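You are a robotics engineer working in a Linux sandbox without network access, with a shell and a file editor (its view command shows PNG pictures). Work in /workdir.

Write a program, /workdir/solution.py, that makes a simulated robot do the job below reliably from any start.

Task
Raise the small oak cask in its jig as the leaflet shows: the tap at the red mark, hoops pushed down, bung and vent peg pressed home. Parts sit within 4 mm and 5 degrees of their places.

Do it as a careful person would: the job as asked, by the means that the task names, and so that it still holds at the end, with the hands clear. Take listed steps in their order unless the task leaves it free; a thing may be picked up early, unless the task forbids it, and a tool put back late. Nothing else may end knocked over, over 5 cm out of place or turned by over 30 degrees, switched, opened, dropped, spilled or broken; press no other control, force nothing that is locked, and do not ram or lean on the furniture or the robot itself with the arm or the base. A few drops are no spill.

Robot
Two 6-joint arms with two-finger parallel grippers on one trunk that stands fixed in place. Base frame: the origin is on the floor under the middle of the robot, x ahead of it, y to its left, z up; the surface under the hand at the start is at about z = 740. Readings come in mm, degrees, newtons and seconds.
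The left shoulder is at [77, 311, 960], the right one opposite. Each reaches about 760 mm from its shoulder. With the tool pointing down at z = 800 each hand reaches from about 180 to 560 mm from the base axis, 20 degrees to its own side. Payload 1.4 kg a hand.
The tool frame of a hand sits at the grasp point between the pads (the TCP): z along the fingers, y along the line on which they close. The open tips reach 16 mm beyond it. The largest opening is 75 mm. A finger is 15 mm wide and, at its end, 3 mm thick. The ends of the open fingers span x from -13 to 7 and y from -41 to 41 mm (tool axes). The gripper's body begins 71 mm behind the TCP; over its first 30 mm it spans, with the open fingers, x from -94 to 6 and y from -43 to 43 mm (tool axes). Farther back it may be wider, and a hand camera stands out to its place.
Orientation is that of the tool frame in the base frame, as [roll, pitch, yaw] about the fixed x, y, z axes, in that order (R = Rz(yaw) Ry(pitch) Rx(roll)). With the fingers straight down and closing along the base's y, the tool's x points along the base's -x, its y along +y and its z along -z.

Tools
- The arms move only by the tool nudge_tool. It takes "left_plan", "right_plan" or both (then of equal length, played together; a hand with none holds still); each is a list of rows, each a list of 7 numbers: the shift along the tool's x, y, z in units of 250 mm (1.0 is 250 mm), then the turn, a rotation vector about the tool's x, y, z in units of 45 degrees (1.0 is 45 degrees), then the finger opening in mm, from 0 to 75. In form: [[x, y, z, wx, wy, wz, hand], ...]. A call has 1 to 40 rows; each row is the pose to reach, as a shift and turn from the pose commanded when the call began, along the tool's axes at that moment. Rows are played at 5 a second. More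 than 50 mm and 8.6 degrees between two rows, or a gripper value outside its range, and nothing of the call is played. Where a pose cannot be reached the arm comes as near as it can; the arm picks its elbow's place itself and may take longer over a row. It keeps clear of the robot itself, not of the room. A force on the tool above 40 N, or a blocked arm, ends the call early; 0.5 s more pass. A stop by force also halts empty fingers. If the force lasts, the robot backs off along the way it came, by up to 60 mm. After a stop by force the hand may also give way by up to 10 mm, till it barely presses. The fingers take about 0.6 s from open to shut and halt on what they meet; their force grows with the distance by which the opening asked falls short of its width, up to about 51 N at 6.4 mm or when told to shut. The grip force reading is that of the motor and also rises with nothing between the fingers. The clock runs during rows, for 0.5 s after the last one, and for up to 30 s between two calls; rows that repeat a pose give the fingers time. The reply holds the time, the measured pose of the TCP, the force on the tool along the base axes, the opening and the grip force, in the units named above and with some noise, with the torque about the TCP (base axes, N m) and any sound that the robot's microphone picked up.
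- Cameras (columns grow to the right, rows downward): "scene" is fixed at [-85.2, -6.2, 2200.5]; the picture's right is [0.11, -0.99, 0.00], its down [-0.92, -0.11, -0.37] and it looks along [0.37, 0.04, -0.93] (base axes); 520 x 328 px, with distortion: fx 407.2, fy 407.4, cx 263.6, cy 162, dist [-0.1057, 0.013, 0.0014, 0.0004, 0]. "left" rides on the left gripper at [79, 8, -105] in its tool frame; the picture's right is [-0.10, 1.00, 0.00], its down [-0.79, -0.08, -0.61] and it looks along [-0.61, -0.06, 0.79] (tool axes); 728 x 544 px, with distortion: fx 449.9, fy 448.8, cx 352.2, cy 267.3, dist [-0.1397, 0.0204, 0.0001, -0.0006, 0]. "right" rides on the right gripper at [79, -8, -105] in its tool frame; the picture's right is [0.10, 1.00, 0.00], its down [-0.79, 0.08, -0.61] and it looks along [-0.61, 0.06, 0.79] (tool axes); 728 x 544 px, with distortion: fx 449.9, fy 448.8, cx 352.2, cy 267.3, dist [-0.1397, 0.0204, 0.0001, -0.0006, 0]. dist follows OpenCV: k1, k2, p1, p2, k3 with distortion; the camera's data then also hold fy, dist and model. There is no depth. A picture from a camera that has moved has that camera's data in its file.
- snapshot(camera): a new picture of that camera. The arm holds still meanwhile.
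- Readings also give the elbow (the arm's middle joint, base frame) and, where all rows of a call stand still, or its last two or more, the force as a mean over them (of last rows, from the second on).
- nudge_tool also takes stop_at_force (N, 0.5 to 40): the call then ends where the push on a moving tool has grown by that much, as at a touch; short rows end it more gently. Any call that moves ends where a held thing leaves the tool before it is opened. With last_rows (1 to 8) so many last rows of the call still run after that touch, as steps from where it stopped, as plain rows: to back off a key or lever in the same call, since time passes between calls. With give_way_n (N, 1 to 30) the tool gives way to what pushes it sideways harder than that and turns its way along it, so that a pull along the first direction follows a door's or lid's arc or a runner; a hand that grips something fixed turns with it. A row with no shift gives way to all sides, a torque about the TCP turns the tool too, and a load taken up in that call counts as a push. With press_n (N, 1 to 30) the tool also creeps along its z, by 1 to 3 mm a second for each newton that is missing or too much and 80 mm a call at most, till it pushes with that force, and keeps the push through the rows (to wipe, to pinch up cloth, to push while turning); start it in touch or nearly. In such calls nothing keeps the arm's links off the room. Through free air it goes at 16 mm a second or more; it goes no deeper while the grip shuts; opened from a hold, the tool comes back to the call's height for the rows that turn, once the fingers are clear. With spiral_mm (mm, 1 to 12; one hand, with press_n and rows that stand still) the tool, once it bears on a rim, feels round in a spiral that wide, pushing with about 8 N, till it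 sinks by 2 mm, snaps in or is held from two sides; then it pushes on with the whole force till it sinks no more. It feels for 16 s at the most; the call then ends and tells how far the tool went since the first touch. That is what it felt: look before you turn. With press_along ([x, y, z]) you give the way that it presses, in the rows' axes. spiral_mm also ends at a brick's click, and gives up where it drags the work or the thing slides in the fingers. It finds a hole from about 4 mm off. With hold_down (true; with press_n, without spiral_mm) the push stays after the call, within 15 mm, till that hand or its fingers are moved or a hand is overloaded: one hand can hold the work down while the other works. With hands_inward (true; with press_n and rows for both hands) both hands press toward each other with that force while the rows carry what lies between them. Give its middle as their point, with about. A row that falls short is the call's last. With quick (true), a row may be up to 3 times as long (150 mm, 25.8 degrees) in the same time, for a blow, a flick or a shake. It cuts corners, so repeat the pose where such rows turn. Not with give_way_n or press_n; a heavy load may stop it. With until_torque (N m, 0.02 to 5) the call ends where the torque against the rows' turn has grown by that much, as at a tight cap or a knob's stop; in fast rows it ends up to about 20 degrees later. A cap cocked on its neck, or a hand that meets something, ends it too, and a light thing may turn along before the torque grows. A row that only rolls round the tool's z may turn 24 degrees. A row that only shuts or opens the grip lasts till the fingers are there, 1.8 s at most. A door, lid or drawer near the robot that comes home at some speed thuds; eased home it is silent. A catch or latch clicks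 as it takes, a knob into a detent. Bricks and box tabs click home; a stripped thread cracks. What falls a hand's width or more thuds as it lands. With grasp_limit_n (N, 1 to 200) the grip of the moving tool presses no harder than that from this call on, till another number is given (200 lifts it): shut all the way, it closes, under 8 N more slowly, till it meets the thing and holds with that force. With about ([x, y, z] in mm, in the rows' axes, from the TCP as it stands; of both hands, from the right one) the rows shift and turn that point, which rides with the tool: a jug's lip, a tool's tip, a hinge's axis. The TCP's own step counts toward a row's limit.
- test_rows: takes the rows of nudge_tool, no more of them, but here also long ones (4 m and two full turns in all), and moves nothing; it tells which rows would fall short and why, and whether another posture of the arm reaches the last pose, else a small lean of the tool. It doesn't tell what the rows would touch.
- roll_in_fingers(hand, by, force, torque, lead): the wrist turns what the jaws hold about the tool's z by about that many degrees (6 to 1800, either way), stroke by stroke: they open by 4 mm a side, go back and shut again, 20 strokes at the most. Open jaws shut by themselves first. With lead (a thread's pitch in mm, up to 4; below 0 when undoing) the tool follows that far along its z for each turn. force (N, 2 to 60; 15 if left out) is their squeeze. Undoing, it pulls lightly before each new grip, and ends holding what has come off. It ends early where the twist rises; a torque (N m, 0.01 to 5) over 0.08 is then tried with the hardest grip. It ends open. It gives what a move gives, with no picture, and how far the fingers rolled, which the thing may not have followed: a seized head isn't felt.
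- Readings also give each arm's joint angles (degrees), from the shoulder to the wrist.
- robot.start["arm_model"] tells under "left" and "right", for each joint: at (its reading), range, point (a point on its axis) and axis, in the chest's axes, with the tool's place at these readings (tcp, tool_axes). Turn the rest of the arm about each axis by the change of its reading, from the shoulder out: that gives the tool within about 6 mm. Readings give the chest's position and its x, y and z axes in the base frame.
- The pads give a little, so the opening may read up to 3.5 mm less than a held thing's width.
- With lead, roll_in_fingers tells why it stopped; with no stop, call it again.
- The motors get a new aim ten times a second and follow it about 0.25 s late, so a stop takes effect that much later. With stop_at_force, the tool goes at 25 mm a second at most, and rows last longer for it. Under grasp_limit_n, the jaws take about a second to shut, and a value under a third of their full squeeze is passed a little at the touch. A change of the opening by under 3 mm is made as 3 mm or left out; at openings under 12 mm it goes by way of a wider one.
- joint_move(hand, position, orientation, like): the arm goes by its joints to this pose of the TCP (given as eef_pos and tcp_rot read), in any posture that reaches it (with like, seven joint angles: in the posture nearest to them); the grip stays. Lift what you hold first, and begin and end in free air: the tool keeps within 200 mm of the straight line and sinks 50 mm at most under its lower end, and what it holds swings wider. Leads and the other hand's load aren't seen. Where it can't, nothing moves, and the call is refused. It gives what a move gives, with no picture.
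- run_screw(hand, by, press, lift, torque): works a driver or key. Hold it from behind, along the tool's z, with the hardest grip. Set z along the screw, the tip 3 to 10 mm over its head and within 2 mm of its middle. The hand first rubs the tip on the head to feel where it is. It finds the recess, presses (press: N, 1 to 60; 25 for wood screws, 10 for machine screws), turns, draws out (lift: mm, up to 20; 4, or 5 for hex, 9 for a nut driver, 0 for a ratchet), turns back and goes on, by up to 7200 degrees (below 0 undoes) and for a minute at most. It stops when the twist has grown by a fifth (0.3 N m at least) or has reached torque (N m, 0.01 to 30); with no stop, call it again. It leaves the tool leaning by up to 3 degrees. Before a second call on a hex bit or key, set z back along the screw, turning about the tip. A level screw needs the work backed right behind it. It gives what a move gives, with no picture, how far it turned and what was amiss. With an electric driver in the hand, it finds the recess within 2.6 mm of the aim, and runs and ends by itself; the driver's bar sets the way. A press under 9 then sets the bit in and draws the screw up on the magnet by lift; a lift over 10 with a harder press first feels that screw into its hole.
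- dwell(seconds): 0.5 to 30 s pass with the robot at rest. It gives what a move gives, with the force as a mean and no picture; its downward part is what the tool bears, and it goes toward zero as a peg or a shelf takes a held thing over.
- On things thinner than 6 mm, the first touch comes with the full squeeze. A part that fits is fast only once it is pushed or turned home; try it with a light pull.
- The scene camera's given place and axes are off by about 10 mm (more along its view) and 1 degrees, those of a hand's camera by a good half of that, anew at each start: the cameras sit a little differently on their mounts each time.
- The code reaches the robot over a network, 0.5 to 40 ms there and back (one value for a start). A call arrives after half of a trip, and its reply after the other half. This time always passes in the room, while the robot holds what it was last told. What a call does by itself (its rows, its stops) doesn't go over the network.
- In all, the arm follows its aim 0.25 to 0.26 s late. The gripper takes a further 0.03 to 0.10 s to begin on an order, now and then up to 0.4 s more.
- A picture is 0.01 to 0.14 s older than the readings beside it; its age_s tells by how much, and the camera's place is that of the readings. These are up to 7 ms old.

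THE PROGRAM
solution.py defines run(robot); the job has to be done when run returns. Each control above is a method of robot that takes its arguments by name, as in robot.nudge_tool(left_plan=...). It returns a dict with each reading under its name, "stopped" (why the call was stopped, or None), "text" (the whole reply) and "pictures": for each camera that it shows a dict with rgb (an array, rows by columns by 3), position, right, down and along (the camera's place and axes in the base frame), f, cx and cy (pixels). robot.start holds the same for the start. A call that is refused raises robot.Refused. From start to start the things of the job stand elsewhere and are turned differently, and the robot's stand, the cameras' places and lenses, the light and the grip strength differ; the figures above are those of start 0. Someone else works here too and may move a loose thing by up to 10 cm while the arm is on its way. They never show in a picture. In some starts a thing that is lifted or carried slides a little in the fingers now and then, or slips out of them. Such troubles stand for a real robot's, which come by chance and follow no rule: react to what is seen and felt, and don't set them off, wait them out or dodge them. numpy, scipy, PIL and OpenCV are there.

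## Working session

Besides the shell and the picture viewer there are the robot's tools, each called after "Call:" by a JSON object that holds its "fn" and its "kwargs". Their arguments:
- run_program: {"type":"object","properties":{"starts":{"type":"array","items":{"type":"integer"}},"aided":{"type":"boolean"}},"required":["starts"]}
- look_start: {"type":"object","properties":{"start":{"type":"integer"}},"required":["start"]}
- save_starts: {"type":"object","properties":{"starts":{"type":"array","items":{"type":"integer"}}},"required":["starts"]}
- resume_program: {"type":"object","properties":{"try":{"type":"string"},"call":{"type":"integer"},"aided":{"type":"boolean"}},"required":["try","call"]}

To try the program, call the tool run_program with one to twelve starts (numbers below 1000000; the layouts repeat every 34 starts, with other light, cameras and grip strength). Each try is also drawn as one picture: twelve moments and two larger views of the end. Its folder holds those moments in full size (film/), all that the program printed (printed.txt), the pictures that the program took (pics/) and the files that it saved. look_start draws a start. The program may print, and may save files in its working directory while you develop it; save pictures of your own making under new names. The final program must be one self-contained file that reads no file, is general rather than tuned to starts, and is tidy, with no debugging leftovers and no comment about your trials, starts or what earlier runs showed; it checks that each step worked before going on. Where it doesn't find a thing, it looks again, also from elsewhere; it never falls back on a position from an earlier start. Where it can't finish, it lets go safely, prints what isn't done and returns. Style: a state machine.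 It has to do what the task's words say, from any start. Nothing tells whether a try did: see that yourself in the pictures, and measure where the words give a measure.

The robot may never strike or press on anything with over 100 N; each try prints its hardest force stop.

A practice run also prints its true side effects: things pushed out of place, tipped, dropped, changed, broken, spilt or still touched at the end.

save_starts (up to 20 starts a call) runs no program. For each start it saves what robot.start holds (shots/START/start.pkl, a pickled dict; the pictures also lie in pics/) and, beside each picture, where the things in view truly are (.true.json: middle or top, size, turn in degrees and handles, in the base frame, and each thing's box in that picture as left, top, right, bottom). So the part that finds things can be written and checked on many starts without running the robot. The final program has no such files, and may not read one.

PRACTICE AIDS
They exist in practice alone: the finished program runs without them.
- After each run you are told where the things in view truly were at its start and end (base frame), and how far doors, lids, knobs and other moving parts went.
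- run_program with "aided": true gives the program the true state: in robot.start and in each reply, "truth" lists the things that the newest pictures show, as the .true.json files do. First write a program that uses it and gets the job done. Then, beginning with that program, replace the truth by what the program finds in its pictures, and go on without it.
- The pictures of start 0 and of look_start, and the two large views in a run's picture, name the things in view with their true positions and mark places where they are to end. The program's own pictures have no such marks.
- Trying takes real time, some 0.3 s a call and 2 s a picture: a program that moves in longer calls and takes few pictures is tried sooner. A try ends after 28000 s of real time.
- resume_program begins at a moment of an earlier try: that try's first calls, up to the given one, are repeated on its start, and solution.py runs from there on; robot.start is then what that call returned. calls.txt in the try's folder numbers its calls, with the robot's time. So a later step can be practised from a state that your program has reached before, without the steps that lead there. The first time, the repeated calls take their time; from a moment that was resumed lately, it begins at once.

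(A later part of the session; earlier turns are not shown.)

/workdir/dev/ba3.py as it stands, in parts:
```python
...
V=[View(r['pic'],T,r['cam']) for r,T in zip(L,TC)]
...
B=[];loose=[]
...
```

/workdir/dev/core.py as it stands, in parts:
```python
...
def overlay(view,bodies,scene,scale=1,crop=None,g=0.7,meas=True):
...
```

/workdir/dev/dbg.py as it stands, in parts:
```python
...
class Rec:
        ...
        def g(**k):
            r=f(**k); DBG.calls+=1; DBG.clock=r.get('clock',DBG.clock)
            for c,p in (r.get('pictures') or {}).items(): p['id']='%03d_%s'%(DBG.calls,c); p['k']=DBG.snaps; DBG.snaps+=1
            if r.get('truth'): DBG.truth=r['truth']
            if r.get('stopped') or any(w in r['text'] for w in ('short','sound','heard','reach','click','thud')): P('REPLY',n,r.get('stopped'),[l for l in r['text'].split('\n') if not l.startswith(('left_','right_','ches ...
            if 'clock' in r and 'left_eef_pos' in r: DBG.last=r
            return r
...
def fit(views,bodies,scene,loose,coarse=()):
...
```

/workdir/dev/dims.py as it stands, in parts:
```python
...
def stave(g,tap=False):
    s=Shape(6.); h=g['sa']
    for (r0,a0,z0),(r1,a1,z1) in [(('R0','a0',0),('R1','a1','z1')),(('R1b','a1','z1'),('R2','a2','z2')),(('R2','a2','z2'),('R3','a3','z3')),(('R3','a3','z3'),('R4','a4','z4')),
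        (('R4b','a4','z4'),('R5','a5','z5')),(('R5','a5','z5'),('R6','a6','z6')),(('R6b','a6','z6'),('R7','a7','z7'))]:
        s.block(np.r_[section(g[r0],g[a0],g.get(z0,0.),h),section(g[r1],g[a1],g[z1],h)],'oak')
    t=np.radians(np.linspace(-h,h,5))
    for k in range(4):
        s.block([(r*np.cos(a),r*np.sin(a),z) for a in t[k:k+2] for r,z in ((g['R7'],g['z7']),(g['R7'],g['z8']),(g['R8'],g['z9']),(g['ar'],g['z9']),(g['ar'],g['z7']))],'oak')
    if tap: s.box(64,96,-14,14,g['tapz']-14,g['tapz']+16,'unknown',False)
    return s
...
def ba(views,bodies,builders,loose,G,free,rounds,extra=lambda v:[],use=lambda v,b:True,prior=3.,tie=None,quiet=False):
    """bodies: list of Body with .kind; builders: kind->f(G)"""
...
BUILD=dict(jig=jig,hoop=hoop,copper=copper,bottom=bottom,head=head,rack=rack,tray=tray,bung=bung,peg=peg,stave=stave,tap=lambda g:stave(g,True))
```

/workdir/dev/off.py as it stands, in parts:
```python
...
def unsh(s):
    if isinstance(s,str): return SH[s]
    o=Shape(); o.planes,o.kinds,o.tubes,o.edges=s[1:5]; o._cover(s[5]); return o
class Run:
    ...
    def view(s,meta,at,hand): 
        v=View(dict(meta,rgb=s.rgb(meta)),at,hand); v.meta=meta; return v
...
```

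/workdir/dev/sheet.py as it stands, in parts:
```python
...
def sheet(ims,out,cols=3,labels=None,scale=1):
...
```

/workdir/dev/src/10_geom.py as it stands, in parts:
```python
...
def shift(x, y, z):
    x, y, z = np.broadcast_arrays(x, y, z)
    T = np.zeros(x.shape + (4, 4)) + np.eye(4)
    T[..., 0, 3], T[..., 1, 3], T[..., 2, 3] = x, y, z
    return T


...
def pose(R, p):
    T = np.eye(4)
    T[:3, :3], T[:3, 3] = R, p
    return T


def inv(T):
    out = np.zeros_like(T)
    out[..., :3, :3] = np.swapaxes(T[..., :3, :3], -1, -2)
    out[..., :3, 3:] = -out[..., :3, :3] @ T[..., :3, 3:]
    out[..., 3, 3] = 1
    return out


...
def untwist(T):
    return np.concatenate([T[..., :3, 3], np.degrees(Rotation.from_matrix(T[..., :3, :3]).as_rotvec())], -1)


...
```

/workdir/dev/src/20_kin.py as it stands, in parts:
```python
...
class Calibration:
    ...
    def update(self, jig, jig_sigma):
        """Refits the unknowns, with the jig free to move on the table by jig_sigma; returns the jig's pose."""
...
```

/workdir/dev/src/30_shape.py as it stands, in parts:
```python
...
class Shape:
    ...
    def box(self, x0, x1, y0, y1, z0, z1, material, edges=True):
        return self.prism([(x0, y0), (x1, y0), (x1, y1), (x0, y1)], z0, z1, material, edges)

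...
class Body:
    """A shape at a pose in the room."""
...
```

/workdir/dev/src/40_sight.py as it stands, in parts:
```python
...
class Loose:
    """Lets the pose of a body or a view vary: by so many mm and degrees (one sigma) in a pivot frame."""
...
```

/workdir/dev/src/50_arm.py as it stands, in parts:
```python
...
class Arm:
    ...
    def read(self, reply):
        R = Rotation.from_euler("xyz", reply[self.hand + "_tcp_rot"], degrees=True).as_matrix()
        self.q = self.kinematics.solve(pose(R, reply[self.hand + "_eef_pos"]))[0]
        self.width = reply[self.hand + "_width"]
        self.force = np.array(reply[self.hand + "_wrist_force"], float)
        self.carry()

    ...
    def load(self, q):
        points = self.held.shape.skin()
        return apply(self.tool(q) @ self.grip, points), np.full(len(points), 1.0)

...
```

View /workdir/pics/b.png

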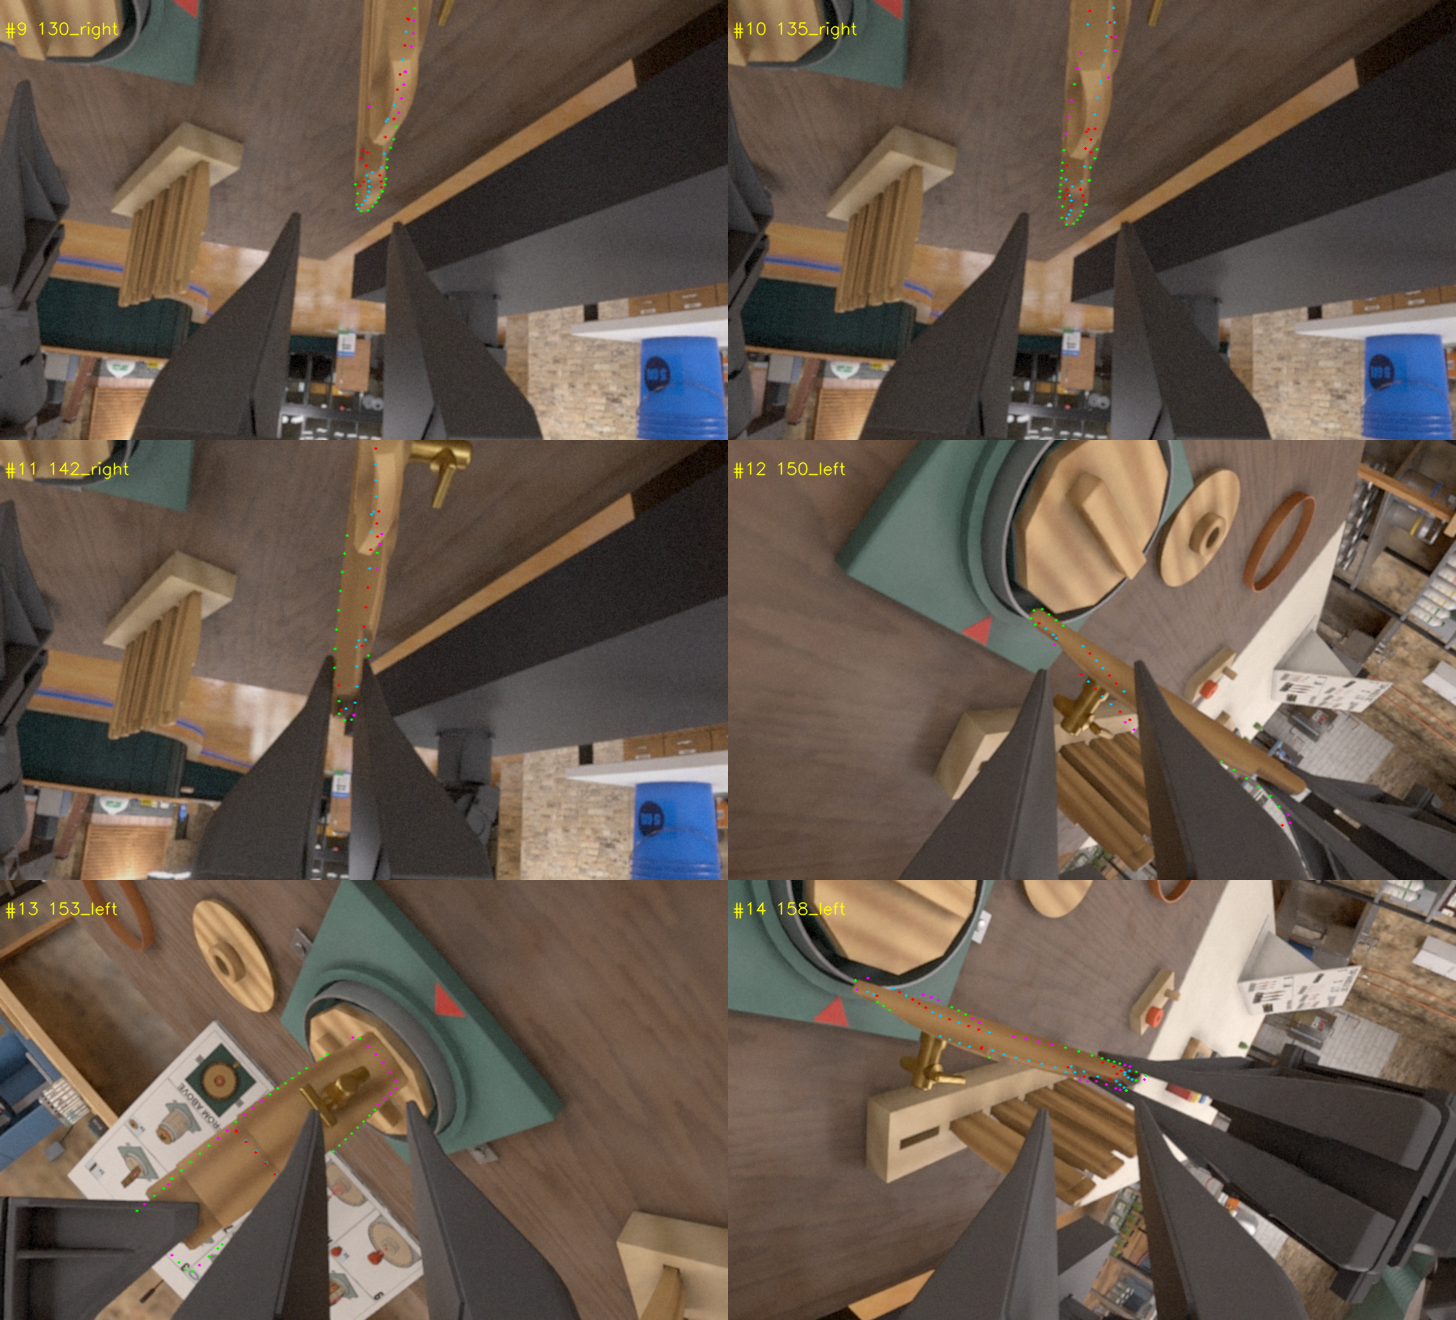

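View /workdir/pics/a.png

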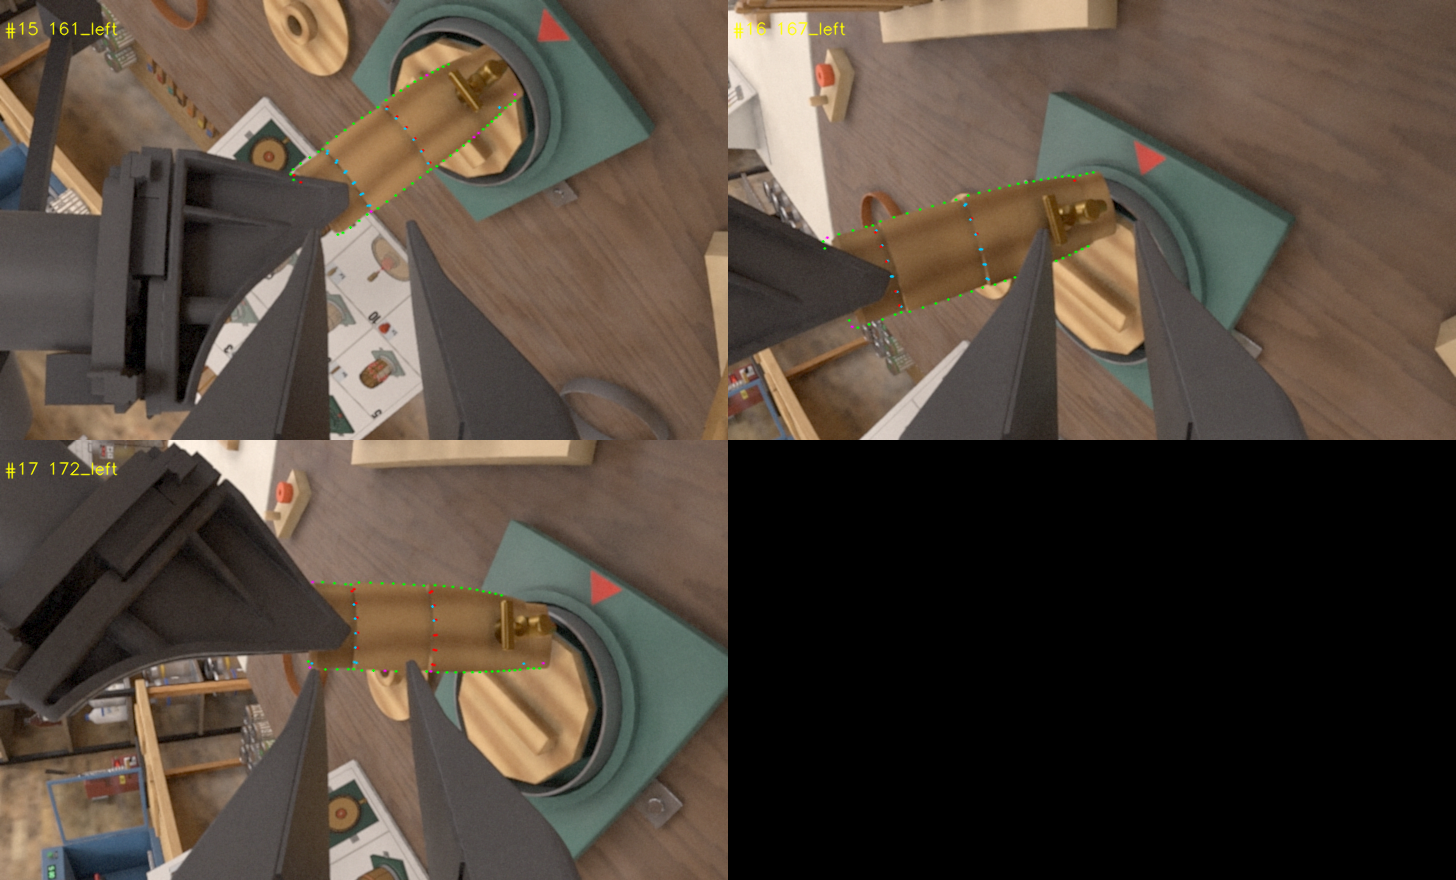

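```bash
cd /workdir/dev; python - <<'E'
from off import *
R='/workdir/runs/010_start0/pics/'
def crop(f,x0,y0,x1,y1,s): 
    im=cv2.imread(R+f); return cv2.resize(gam(im[y0:y1,x0:x1],0.7),None,fx=s,fy=s,interpolation=cv2.INTER_CUBIC)
a=crop('181_left.png',280,150,600,380,4.5)
b=crop('190_left.png',110,80,450,230,4.2)
out=np.zeros((a.shape[0]+b.shape[0],max(a.shape[1],b.shape[1]),3),np.uint8); out[:a.shape[0],:a.shape[1]]=a; out[a.shape[0]:,:b.shape[1]]=b
cv2.imwrite('../pics/a.png',out)
E
```

```text
(no output)
```

View /workdir/pics/a.png

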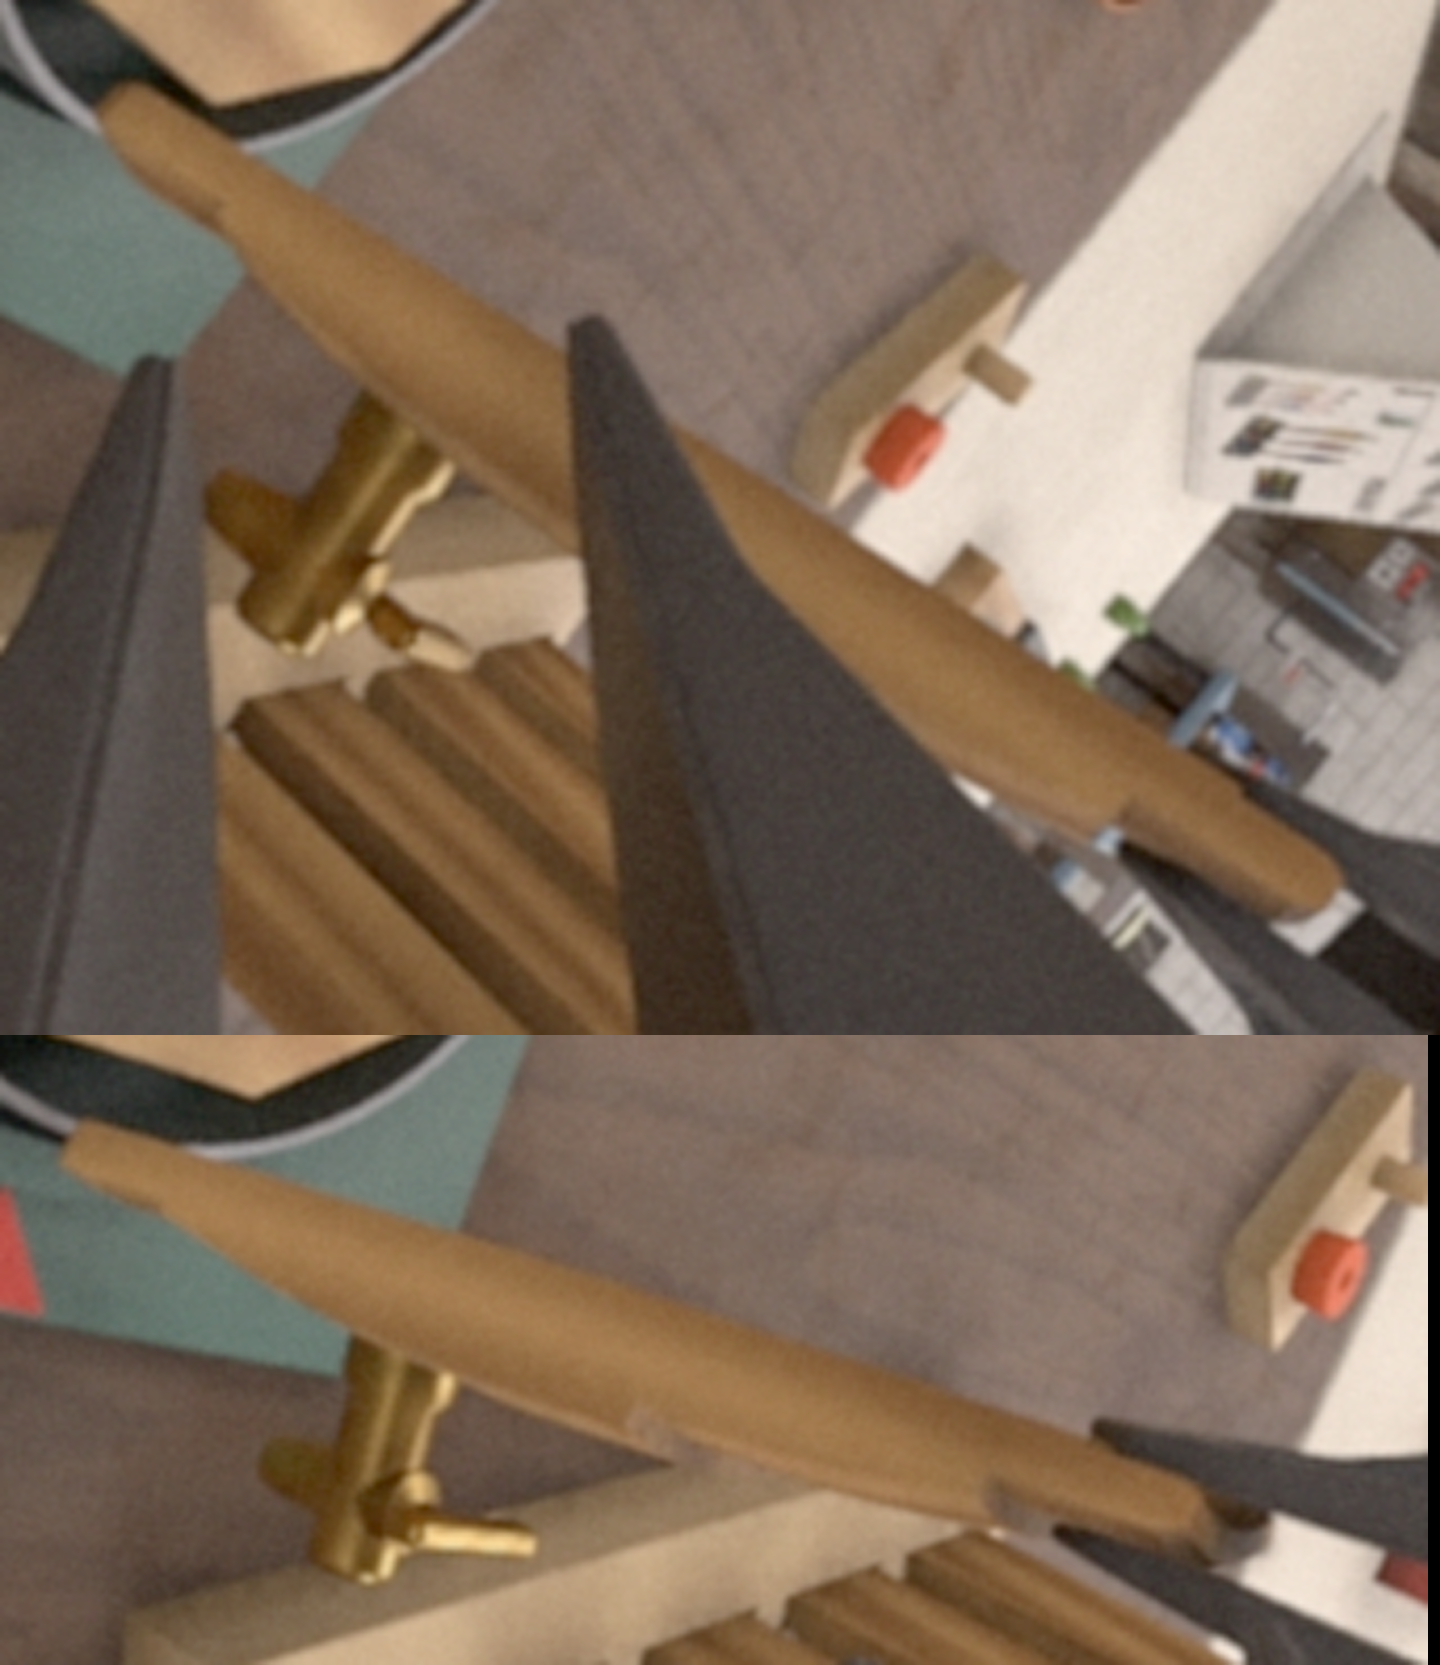

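```bash
cd /workdir/dev; cat > ba4.py <<'E'
from off import *
import dims
from dims import *
from ba3 import V as V6, extra as extra6
G,BP,VP,M=pickle.load(open('tc3.pkl','rb'))
for k in 'a0 a1 a2 a3 a4 a5 a6 a7'.split(): G[k]=53.
G.update(jz=14.,dz=29.,z1=21.)
r=Run('010_start0'); V=[];B=[];loose=[]
def add(kind,T,sig,piv=np.eye(4),only=None):
    b=Body(kind,BUILD[kind](G),T); b.kind=kind; b.only=only; B.append(b); b.l=Loose(b,sig,piv); loose.append(b.l); return b
EX={}
for k in range(12,18):
    f=r.fits[k]; meta,at,hand,sc=f['views'][0]; v=r.view(meta,at,hand); V.append(v)
    bs=[Body(n,unsh(x),p1) for n,x,p0,p1 in f['B']]
    EX[v]=[b for b in bs if b.name not in ('jig','iron 1','bottom','rack 2 stave 0')]
    D={b.name:b for b in bs}
    if k==15: s1=D['rack 2 stave 0'].pose
    if k==17: s2=D['rack 2 stave 0'].pose
add('jig',D['jig'].pose,[.01]*6); add('hoop',D['iron 1'].pose,[.5,.5,.5,0,0,0]); add('bottom',D['bottom'].pose,[.5,.5,.5,0,0,.5])
a=add('tap',s1,[3,3,3,2,2,2],shift(58,0,75),V[:4]); b=add('tap',s2,[3,3,3,2,2,2],shift(58,0,75),V[4:])
loose+=[Loose(v,[3,3,3,.6,.6,.6]) for v in V]
ex=lambda v:EX[v]
ba(V,B,BUILD,loose,G,[],[(16,7),(16,6),(12,5),(10,4),(10,3),(8,2.5),(8,2)],ex)
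free='sa R1b R2 R3 R4 R4b R5 R6 R6b R7 R1 a2 a3 a4 a5 a6 z1 z4 z6 hi hr br bz jz rz ri ro'.split()
ba(V,B,BUILD,loose,G,free,[(8,2.5),(8,2),(6,1.5),(6,1.2),(6,1.2)],ex,prior=1.5)
for b in B: print(b.name,untwist(inv(B[0].pose)@b.pose))
ims=[overlay(v,[b for b in B if b.only is None or v in b.only],[b for b in B if b.only is None or v in b.only]+ex(v),2) for v in V]
sheet([ims[0][200:800,500:1250],ims[1][200:800,250:1000],ims[2][50:650,200:950],ims[3][50:650,500:1250],ims[4][200:800,150:900],ims[5][150:750,500:1250]],'/workdir/pics/a.png',2,None)
E
python ba4.py
```

```text
left namespace(share=np.float64(0.46013673319215204), faint=np.float64(0.0), count=90) [-5.81 -1.03 -2.83  0.01 -0.09 -0.08] [0.87 0.62 0.71 0.25 0.31 0.23] 0.10442066192626953
right namespace(share=np.float64(0.9475280875645409), faint=np.float64(0.0), count=90) [ 2.34  0.18 -2.66 -0.33  0.01 -0.  ] [0.71 0.29 0.27 0.15 0.25 0.14] 0.10416388511657715

jig 886 512 w firm 0.86 soft 0.82 rms 0.84
hoop 309 221 w firm 0.76 soft 0.80 rms 1.26
bottom 324 153 w firm 0.87 soft 0.81 rms 1.00
tap 414 262 w firm 0.76 soft 0.68 rms 1.91
sa=17.81(0.08) R1b=66.39(0.43) R2=69.34(0.31) R3=71.20(0.31) R4=70.52(0.29) R4b=68.44(0.36) R5=68.20(0.25) R6=63.20(0.25) R6b=62.63(0.34) R7=61.93(0.28) R1=62.80(0.54) a2=51.98(0.39) a3=53.72(0.35) a4=53.36(0.32) a5=52.57(0.24) a6=55.28(0.35) z1=20.14(0.48) z4=89.41(0.32) z6=132.19(0.25) hi=62.64(0.09) hr=65.05(0.09) br=55.45(0.09) bz=8.56(0.15) jz=13.28(0.13) rz=21.27(0.15) ri=68.38(0.10) ro=75.26(0.08)
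jig 937 561 w firm 0.85 soft 0.78 rms 0.55
hoop 371 224 w firm 0.72 soft 0.77 rms 0.78
bottom 324 151 w firm 0.86 soft 0.79 rms 0.67
tap 406 258 w firm 0.69 soft 0.50 rms 1.13
jig [0. 0. 0. 0. 0. 0.]
hoop [-0.47  0.31 14.37  0.    0.    0.  ]
bottom [ 0.14 -0.23 28.75  0.03 -0.21 90.09]
tap [  -3.89    1.59   44.31   -6.05    7.29 -178.88]
tap [-12.76 -55.    46.6   -4.01  -4.45 128.51]
```

View /workdir/pics/a.png

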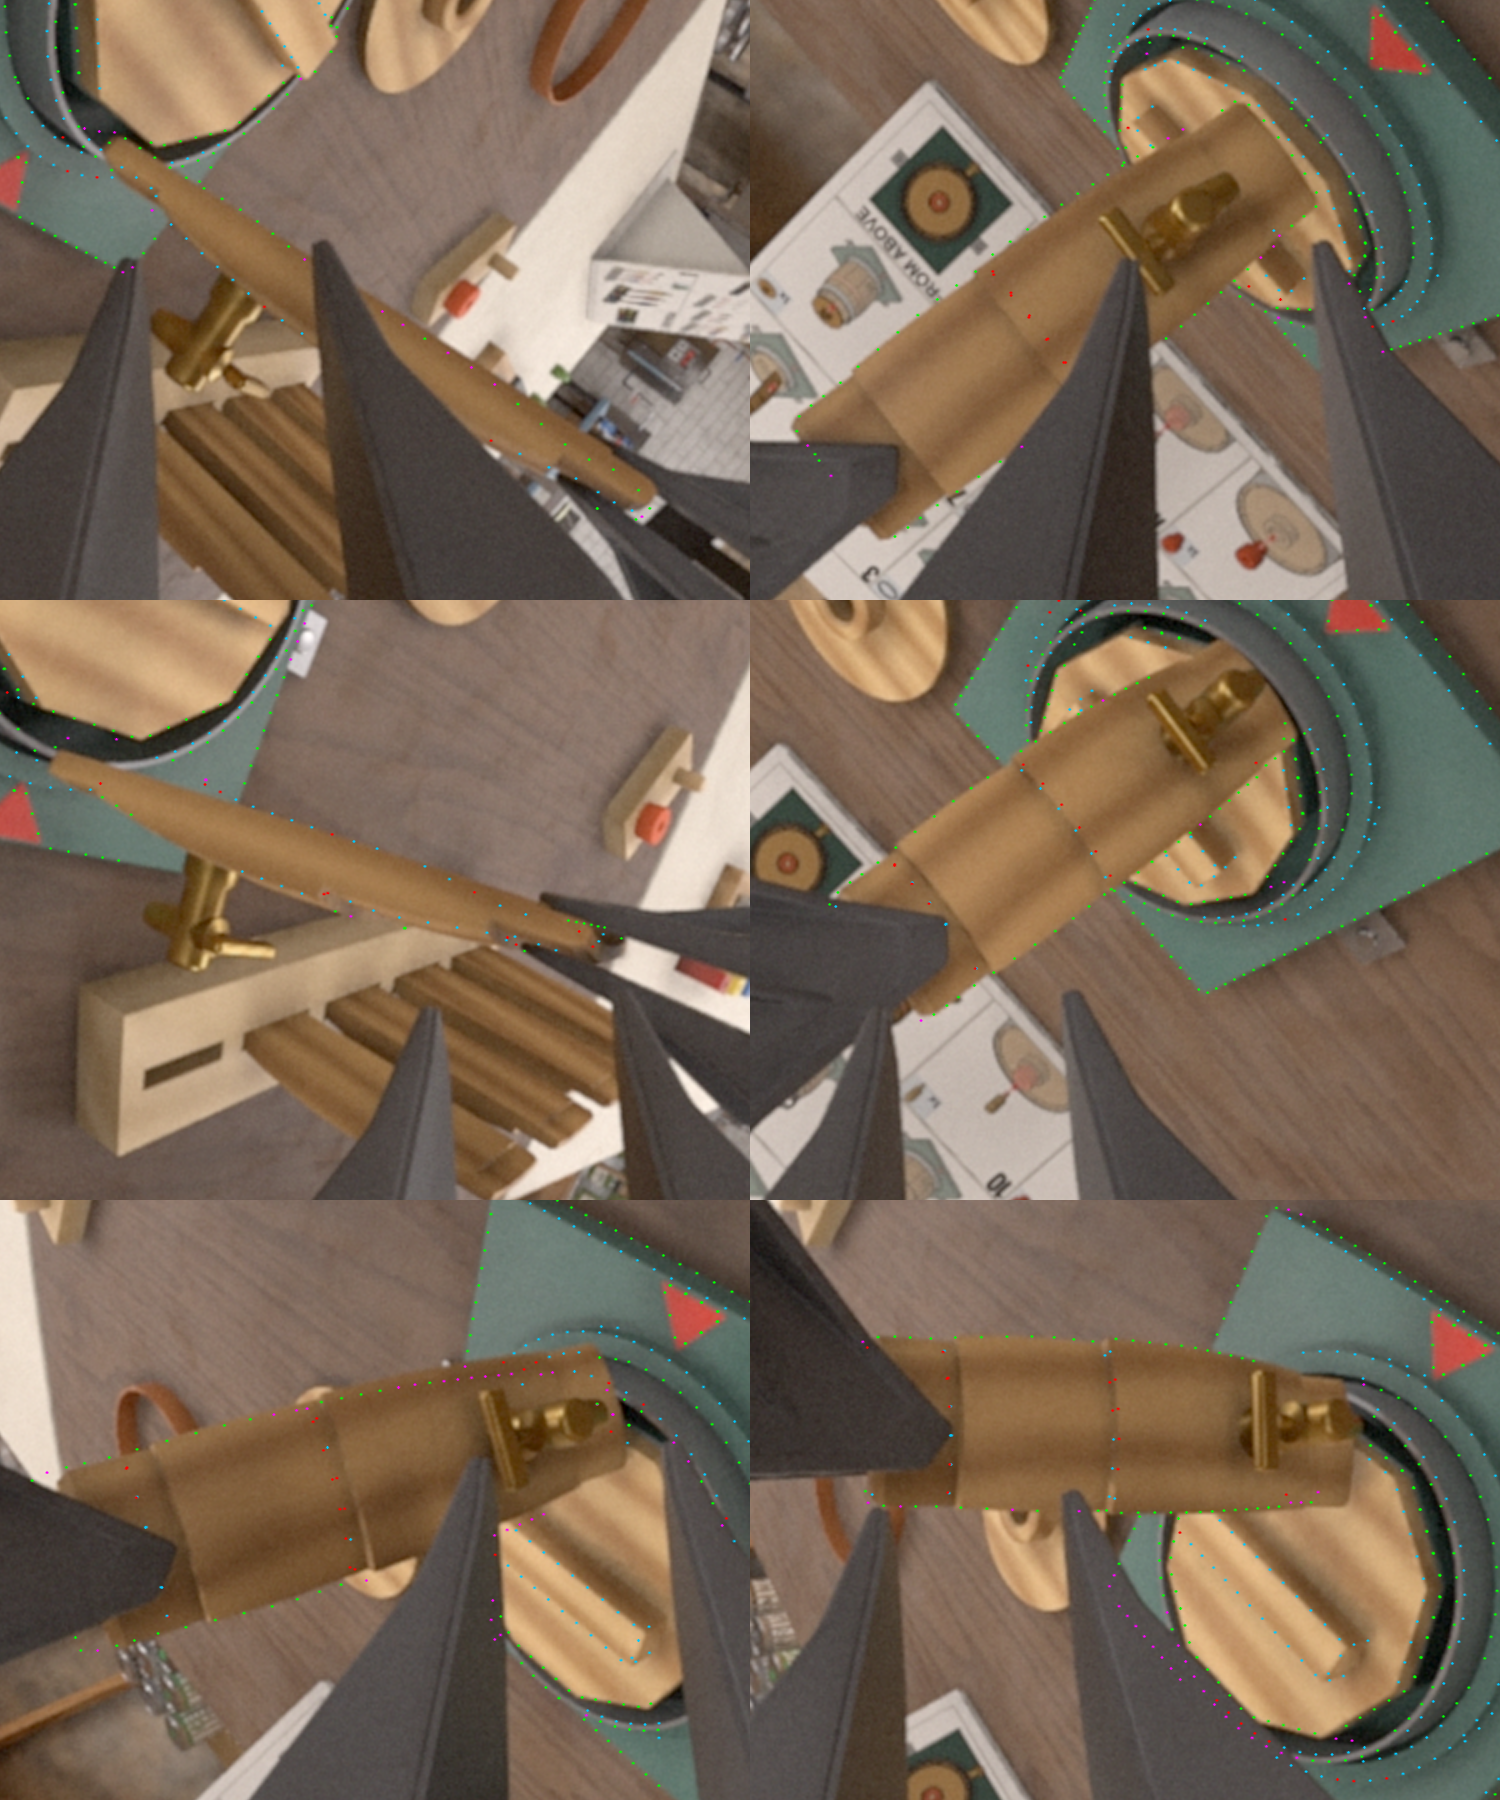

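```bash
cd /workdir/dev; python - <<'E'
s=open('dims.py').read()
s=s.replace("if tap: s.box(64,96,-14,14,g['tapz']-14,g['tapz']+16,'unknown',False)","if tap: s.box(66,97,-7.5,7.5,34,50,'brass',False).box(83,93,-4.5,4.5,27,36,'brass',False).box(84,92,-15,15,50,59,'brass',False)")
open('dims.py','w').write(s)
s=open('ba4.py').read()
s=s.replace("from ba3 import V as V6, extra as extra6\n","")
s=s.replace("G.update(jz=14.,dz=29.,z1=21.)","G.update(jz=13.5,rz=21.5,dz=29.,z1=20.5,R1b=64.5,R2=69.,R3=71.,R4=70.5,R4b=68.4,R5=68.,R6=64.5,R6b=62.4,z6=130.,z4=90.); print(G)")
s=s.replace("if b.name not in ('jig','iron 1','bottom','rack 2 stave 0')]","if b.name not in ('jig','iron 1','bottom','rack 2 stave 0')]; own=EX[v].pop(-2); v.own=(own.shape,inv(at)@own.pose)")
s=s.replace("ex=lambda v:EX[v]","""ex=lambda v:EX[v]+[Body('hand',v.own[0],v.pose@v.own[1])]
sc=lambda v:[b for b in B if b.only is None or v in b.only]+ex(v)
for v,l in zip(V,loose[-6:]): print(fit([v],B[:3],sc,[l],[l]).values(),l.state*l.sigma)
for s_,vs in ((a,V[:4]),(b,V[4:])): print(fit(vs,[s_],sc,[s_.l],[s_.l]),s_.l.state*s_.l.sigma)
""").replace("[(16,7),(16,6),(12,5),(10,4),(10,3),(8,2.5),(8,2)]","[(10,3),(8,2.5),(8,2)]").replace("[3,3,3,2,2,2]","[4,4,4,2.5,2.5,2.5]")
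open('ba4.py','w').write(s)
E
python ba4.py
```

```text
{'jx0': np.float64(-95.05625373316073), 'jx1': np.float64(90.08153784074337), 'jy': np.float64(90.08620054060015), 'jz': 13.5, 'ri': np.float64(68.19845161505857), 'ro': np.float64(75.28899776267336), 'rz': 21.5, 'dr': np.float64(55.43526240759196), 'dz': 29.0, 'mx0': np.float64(-93.62715303388511), 'mx1': np.float64(-76.65099699589234), 'my': np.float64(12.15439388604621), 'mz': np.float64(14.95782695417174), 'hr': np.float64(64.51844710750603), 'hi': np.float64(62.659967918199506), 'hh': 20.0, 'cr': np.float64(68.85492437979502), 'ci': np.float64(68.00841675448896), 'ch': 16.0, 'br': np.float64(55.08732471758846), 'bz': np.float64(8.500919672324407), 'bl': np.float64(39.93460094508327), 'bw': np.float64(7.884423267948873), 'bh': 22.0, 'er': np.float64(55.79322823285962), 'ez': np.float64(7.89979257856202), 'eb': np.float64(18.855253905968794), 'eh': 21.0, 'ei': np.float64(10.529320187665908), 'kl': np.float64(135.47478969685844), 'kx0': -27.0, 'kx1': np.float64(37.128881315294805), 'kz': np.float64(26.18840309119755), 'tl': np.float64(49.8293001899276), 'tw': np.float64(21.909262843545378), 'tz': np.float64(19.487192798556354), 'ur': np.float64(14.410598736787774), 'uh': 35.0, 'uz': np.float64(20.027466840612536), 'ui': np.float64(4.187867769492326), 'uo': -27.5, 'po': 27.5, 'pr': np.float64(6.085031496465002), 'ph': np.float64(43.82283933143128), 'pz': np.float64(19.797694541347806), 'sa': np.float64(17.87688369846702), 'R0': 62.3, 'R1': 62.3, 'R1b': 64.5, 'R2': 69.0, 'R3': 71.0, 'R4': 70.5, 'R4b': 68.4, 'R5': 68.0, 'R6': 64.5, 'R6b': 62.4, 'R7': np.float64(61.42294178225709), 'R8': np.float64(60.43676415202553), 'a0': 53.0, 'a1': 53.0, 'a2': 53.0, 'a3': 53.0, 'a4': 53.0, 'a5': 53.0, 'a6': 53.0, 'a7': 53.0, 'ar':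 np.float64(56.78892083048163), 'z1': 20.5, 'z2': 42.0, 'z3': 62.0, 'z4': 90.0, 'z5': 107.0, 'z6': 130.0, 'z7': np.float64(142.39494360716432), 'z8': np.float64(144.7543252575293), 'z9': 150.0, 'tapz': 42.0}
dict_values([namespace(share=np.float64(0.9724553669989132), faint=np.float64(0.819408977363307), count=65), namespace(share=np.float64(0.7556140179690418), faint=np.float64(0.7951447953498588), count=37), namespace(share=np.float64(0.9458837613524615), faint=np.float64(0.8790729568672978), count=38)]) [ 0.41 -0.67 -2.88  0.16 -0.26 -0.14]
dict_values([namespace(share=np.float64(0.9793116874183485), faint=np.float64(0.8861567472467791), count=111), namespace(share=np.float64(0.7393857503503185), faint=np.float64(0.6738900078131961), count=36), namespace(share=np.float64(0.894393098052434), faint=np.float64(0.798005315947145), count=24)]) [ 0.19 -0.47 -1.67  0.01  0.01 -0.  ]
dict_values([namespace(share=np.float64(0.8681022215643964), faint=np.float64(0.7904680138305749), count=35), namespace(share=np.float64(0.6136638567101695), faint=np.float64(0.6973427783946914), count=28), namespace(share=np.float64(0.8876564658174961), faint=np.float64(0.7940998885370915), count=22)]) [ 1.14 -1.63 -1.95 -0.13 -0.34 -0.33]
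dict_values([namespace(share=np.float64(0.984354973292061), faint=np.float64(0.8513544457543012), count=98), namespace(share=np.float64(0.8205052561520012), faint=np.float64(0.7897037858996259), count=55), namespace(share=np.float64(0.836698625319225), faint=np.float64(0.8322043885389342), count=25)]) [-1.21 -0.64 -0.52  0.03  0.18 -0.06]
dict_values([namespace(share=np.float64(0.9544038874154226), faint=np.float64(0.8536261281478444), count=89), namespace(share=np.float64(0.6756297075288269), faint=np.float64(0.46250462526816166), count=21), namespace(share=np.float64(0.7555138900121253), faint=np.float64(0.7846189414101046), count=15)]) [-0.14  1.76 -0.91  0.22  0.47 -0.14]
dict_values([namespace(share=np.float64(0.9489838251309645), faint=np.float64(0.8942395238866074), count=79), namespace(share=np.float64(0.7514313210727118), faint=np.float64(0.8329805788488671), count=46), namespace(share=np.float64(0.9126393539671482), faint=np.float64(0.8604581309477518), count=27)]) [-1.55  0.5  -0.52 -0.15  0.46  0.39]
{<core.Body object at 0x7faedd0750d0>: namespace(share=np.float64(0.7052140396967451), faint=np.float64(0.5402544133811431), count=171)} [-3.11 -0.03 -0.07 -0.77 -2.63  4.28]
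{<core.Body object at 0x7faedd077ef0>: namespace(share=np.float64(0.502096472400535), faint=np.float64(0.4862113369205585), count=110)} [-7.74  0.9  -5.29  0.14 -0.6  -8.15]

jig 890 511 w firm 0.88 soft 0.82 rms 0.83
hoop 312 218 w firm 0.78 soft 0.80 rms 1.22
bottom 324 150 w firm 0.88 soft 0.82 rms 0.95
tap 438 284 w firm 0.76 soft 0.58 rms 1.86
sa=17.83(0.08) R1b=65.53(0.39) R2=69.53(0.26) R3=71.21(0.24) R4=70.28(0.29) R4b=69.05(0.37) R5=68.17(0.30) R6=65.58(0.27) R6b=63.94(0.28) R7=61.99(0.28) R1=62.73(0.48) a2=52.14(0.31) a3=53.56(0.30) a4=52.64(0.28) a5=52.17(0.27) a6=51.91(0.22) z1=20.42(0.50) z4=89.04(0.34) z6=129.14(0.26) hi=62.61(0.09) hr=65.02(0.09) br=55.50(0.09) bz=8.68(0.15) jz=13.26(0.13) rz=21.31(0.15) ri=68.39(0.10) ro=75.29(0.07)
jig 937 562 w firm 0.87 soft 0.79 rms 0.55
hoop 359 212 w firm 0.77 soft 0.79 rms 0.78
bottom 319 142 w firm 0.85 soft 0.79 rms 0.65
tap 437 275 w firm 0.68 soft 0.57 rms 1.13
jig [0. 0. 0. 0. 0. 0.]
hoop [-0.48  0.34 14.37  0.    0.   -0.  ]
bottom [ 0.24 -0.21 28.64  0.03 -0.21 90.1 ]
tap [  -4.09    2.47   43.79   -7.07    7.36 -178.12]
tap [-15.02 -58.75  43.45  -2.63  -4.34 125.57]
```

View /workdir/pics/a.png

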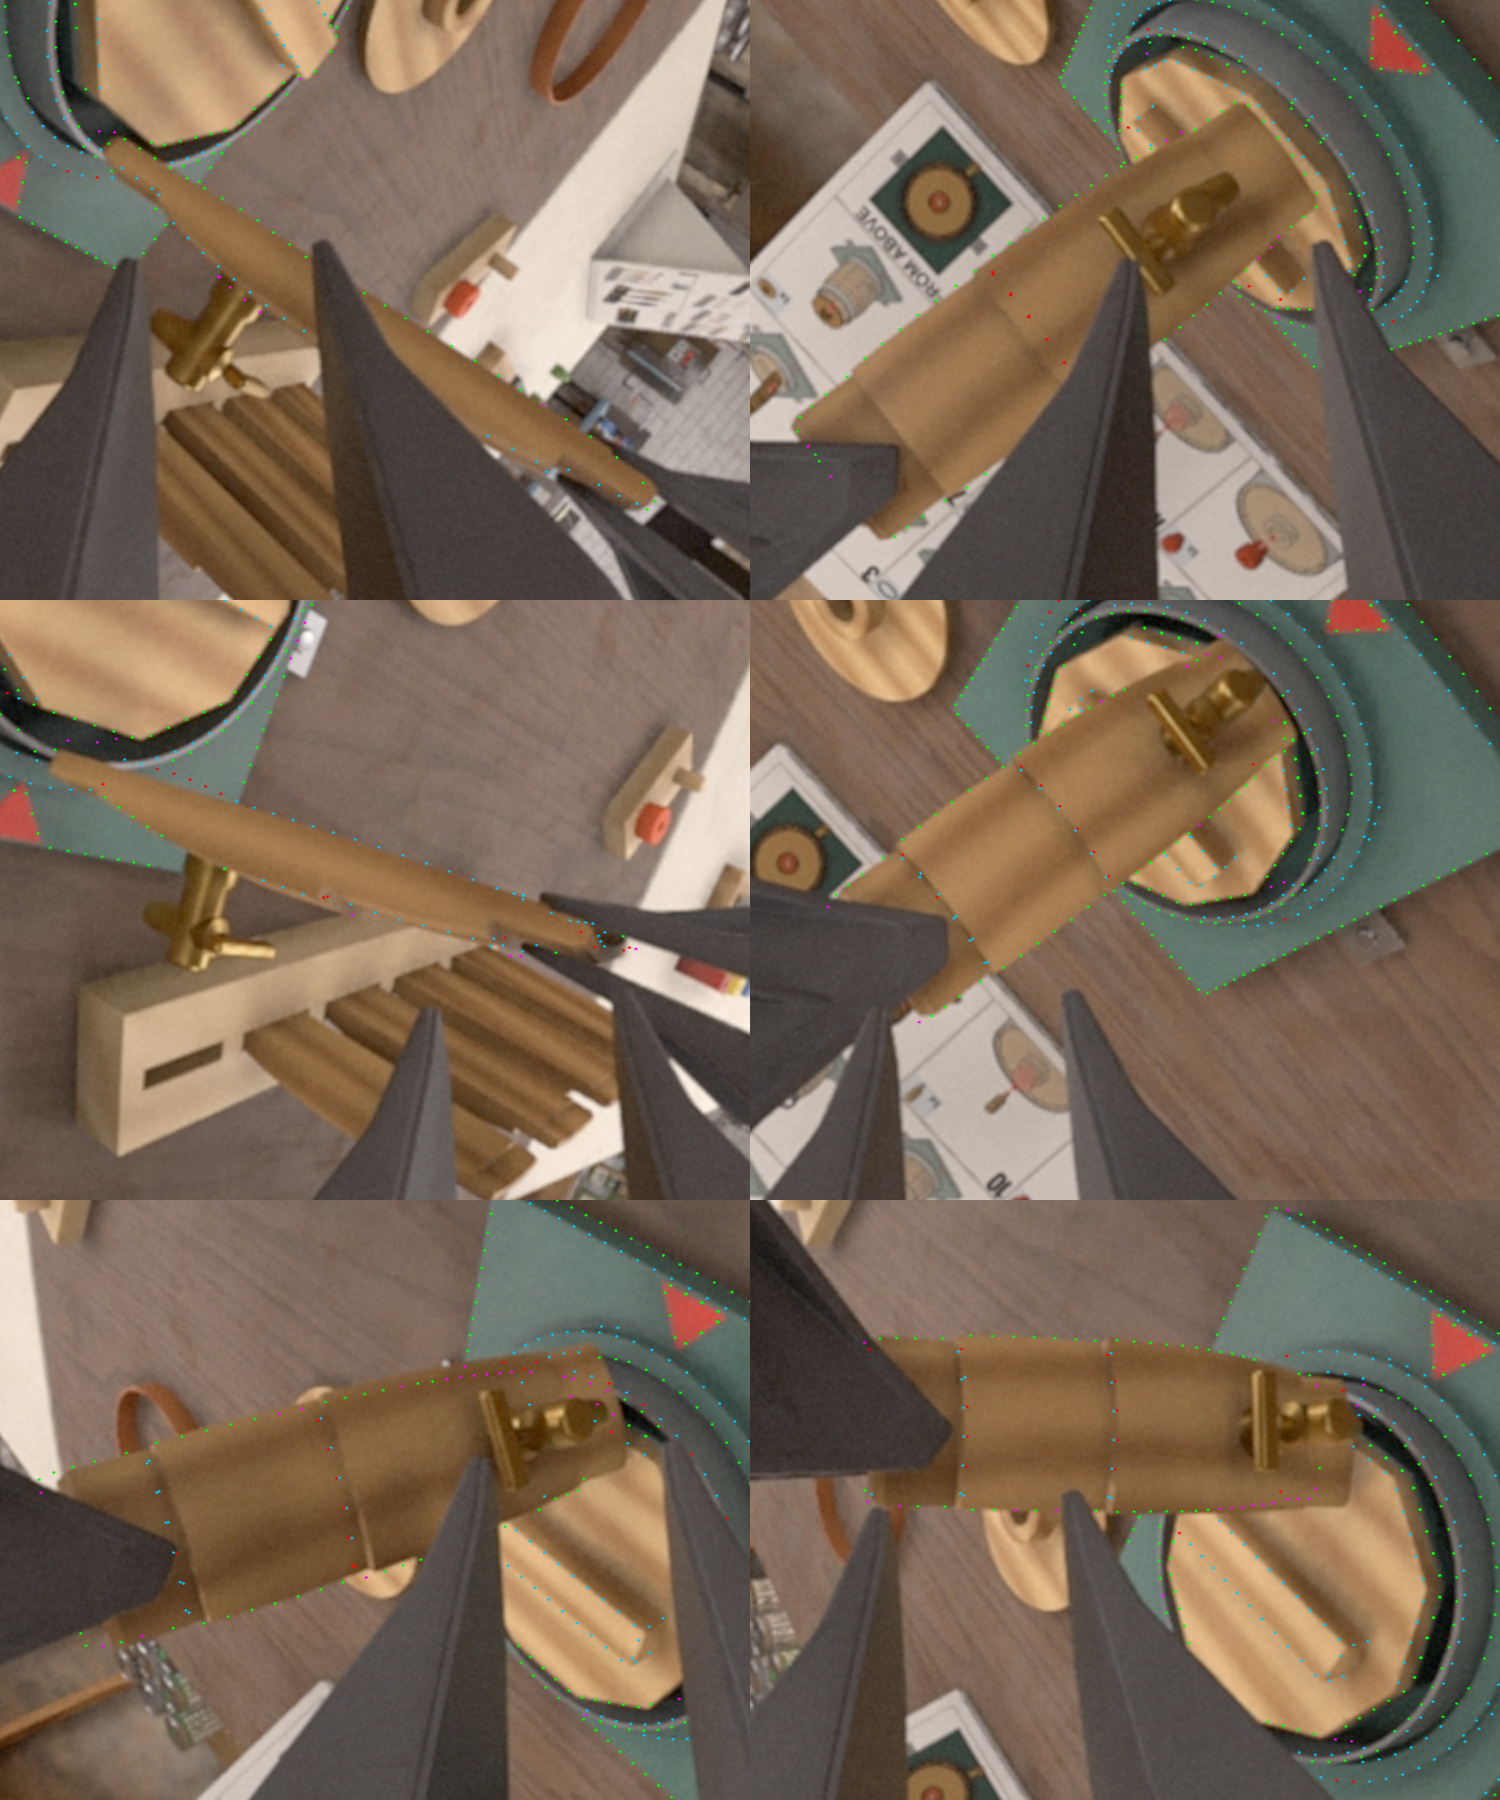

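```bash
cd /workdir/dev; python - <<'E'
s=open('ba4.py').read()
s=s.replace("a=add('tap',s1,[4,4,4,2.5,2.5,2.5],shift(58,0,75),V[:4]); b=add('tap',s2,[4,4,4,2.5,2.5,2.5],shift(58,0,75),V[4:])","GR=[(add('tap',s_,[4,4,4,2.5,2.5,2.5],shift(58,0,75),vs),vs) for s_,vs in ((s1,V[:2]),(s1,V[2:4]),(s2,V[4:5]),(s2,V[5:]))]")
s=s.replace("in ((a,V[:4]),(b,V[4:]))","in GR").replace("; print(G)","").replace("print(fit([v],B[:3],sc,[l],[l]).values(),l.state*l.sigma)","fit([v],B[:3],sc,[l],[l])")
open('ba4.py','w').write(s)
E
python ba4.py
```

```text
{<core.Body object at 0x7f0d2d299070>: namespace(share=np.float64(0.9178092665735353), faint=np.float64(0.6306220693703464), count=86)} [-3.53 -0.72  1.4  -0.49 -3.81  1.23]
{<core.Body object at 0x7f0d2d29bf50>: namespace(share=np.float64(0.8620996584506726), faint=np.float64(0.6256530784704478), count=100)} [-0.3   1.17 -2.04  0.03 -4.19 -1.63]
{<core.Body object at 0x7f0d2d29bbf0>: namespace(share=np.float64(0.9339257360962303), faint=np.float64(0.5115078084027389), count=57)} [ 1.41  4.93 -7.31  0.95 -4.58 -0.29]
{<core.Body object at 0x7f0d2d2f0470>: namespace(share=np.float64(0.884523417649436), faint=np.float64(0.5198611941665862), count=55)} [-2.55 -0.7  -4.06 -1.01 -4.64 -2.51]

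jig 869 499 w firm 0.88 soft 0.82 rms 0.76
hoop 298 209 w firm 0.78 soft 0.81 rms 1.24
bottom 320 148 w firm 0.89 soft 0.82 rms 0.89
tap 416 284 w firm 0.84 soft 0.65 rms 1.43
sa=17.89(0.07) R1b=63.88(0.48) R2=68.14(0.23) R3=70.08(0.28) R4=70.16(0.29) R4b=67.55(0.30) R5=67.12(0.27) R6=65.13(0.29) R6b=63.22(0.32) R7=61.64(0.28) R1=62.87(0.36) a2=52.84(0.29) a3=52.76(0.31) a4=52.72(0.28) a5=52.42(0.28) a6=52.43(0.33) z1=20.59(1.47) z4=91.77(0.22) z6=129.99(0.21) hi=62.60(0.09) hr=65.01(0.09) br=55.46(0.09) bz=8.74(0.16) jz=13.27(0.13) rz=21.37(0.15) ri=68.43(0.10) ro=75.35(0.08)
jig 927 560 w firm 0.88 soft 0.80 rms 0.46
hoop 350 209 w firm 0.76 soft 0.80 rms 0.73
bottom 294 124 w firm 0.87 soft 0.80 rms 0.59
tap 442 307 w firm 0.83 soft 0.55 rms 0.73
jig [ 0. -0.  0.  0.  0.  0.]
hoop [-0.47  0.44 14.38 -0.    0.   -0.  ]
bottom [ 0.16 -0.1  28.53  0.03 -0.21 90.07]
tap [  -4.      3.47   44.37   -7.68    7.59 -177.95]
tap [ -8.64  -1.71  40.5    8.56  -6.78 178.19]
tap [-25.29 -46.93  35.78   3.4   -5.23 129.32]
tap [-17.62 -45.06  40.28   1.95  -6.88 128.07]
```

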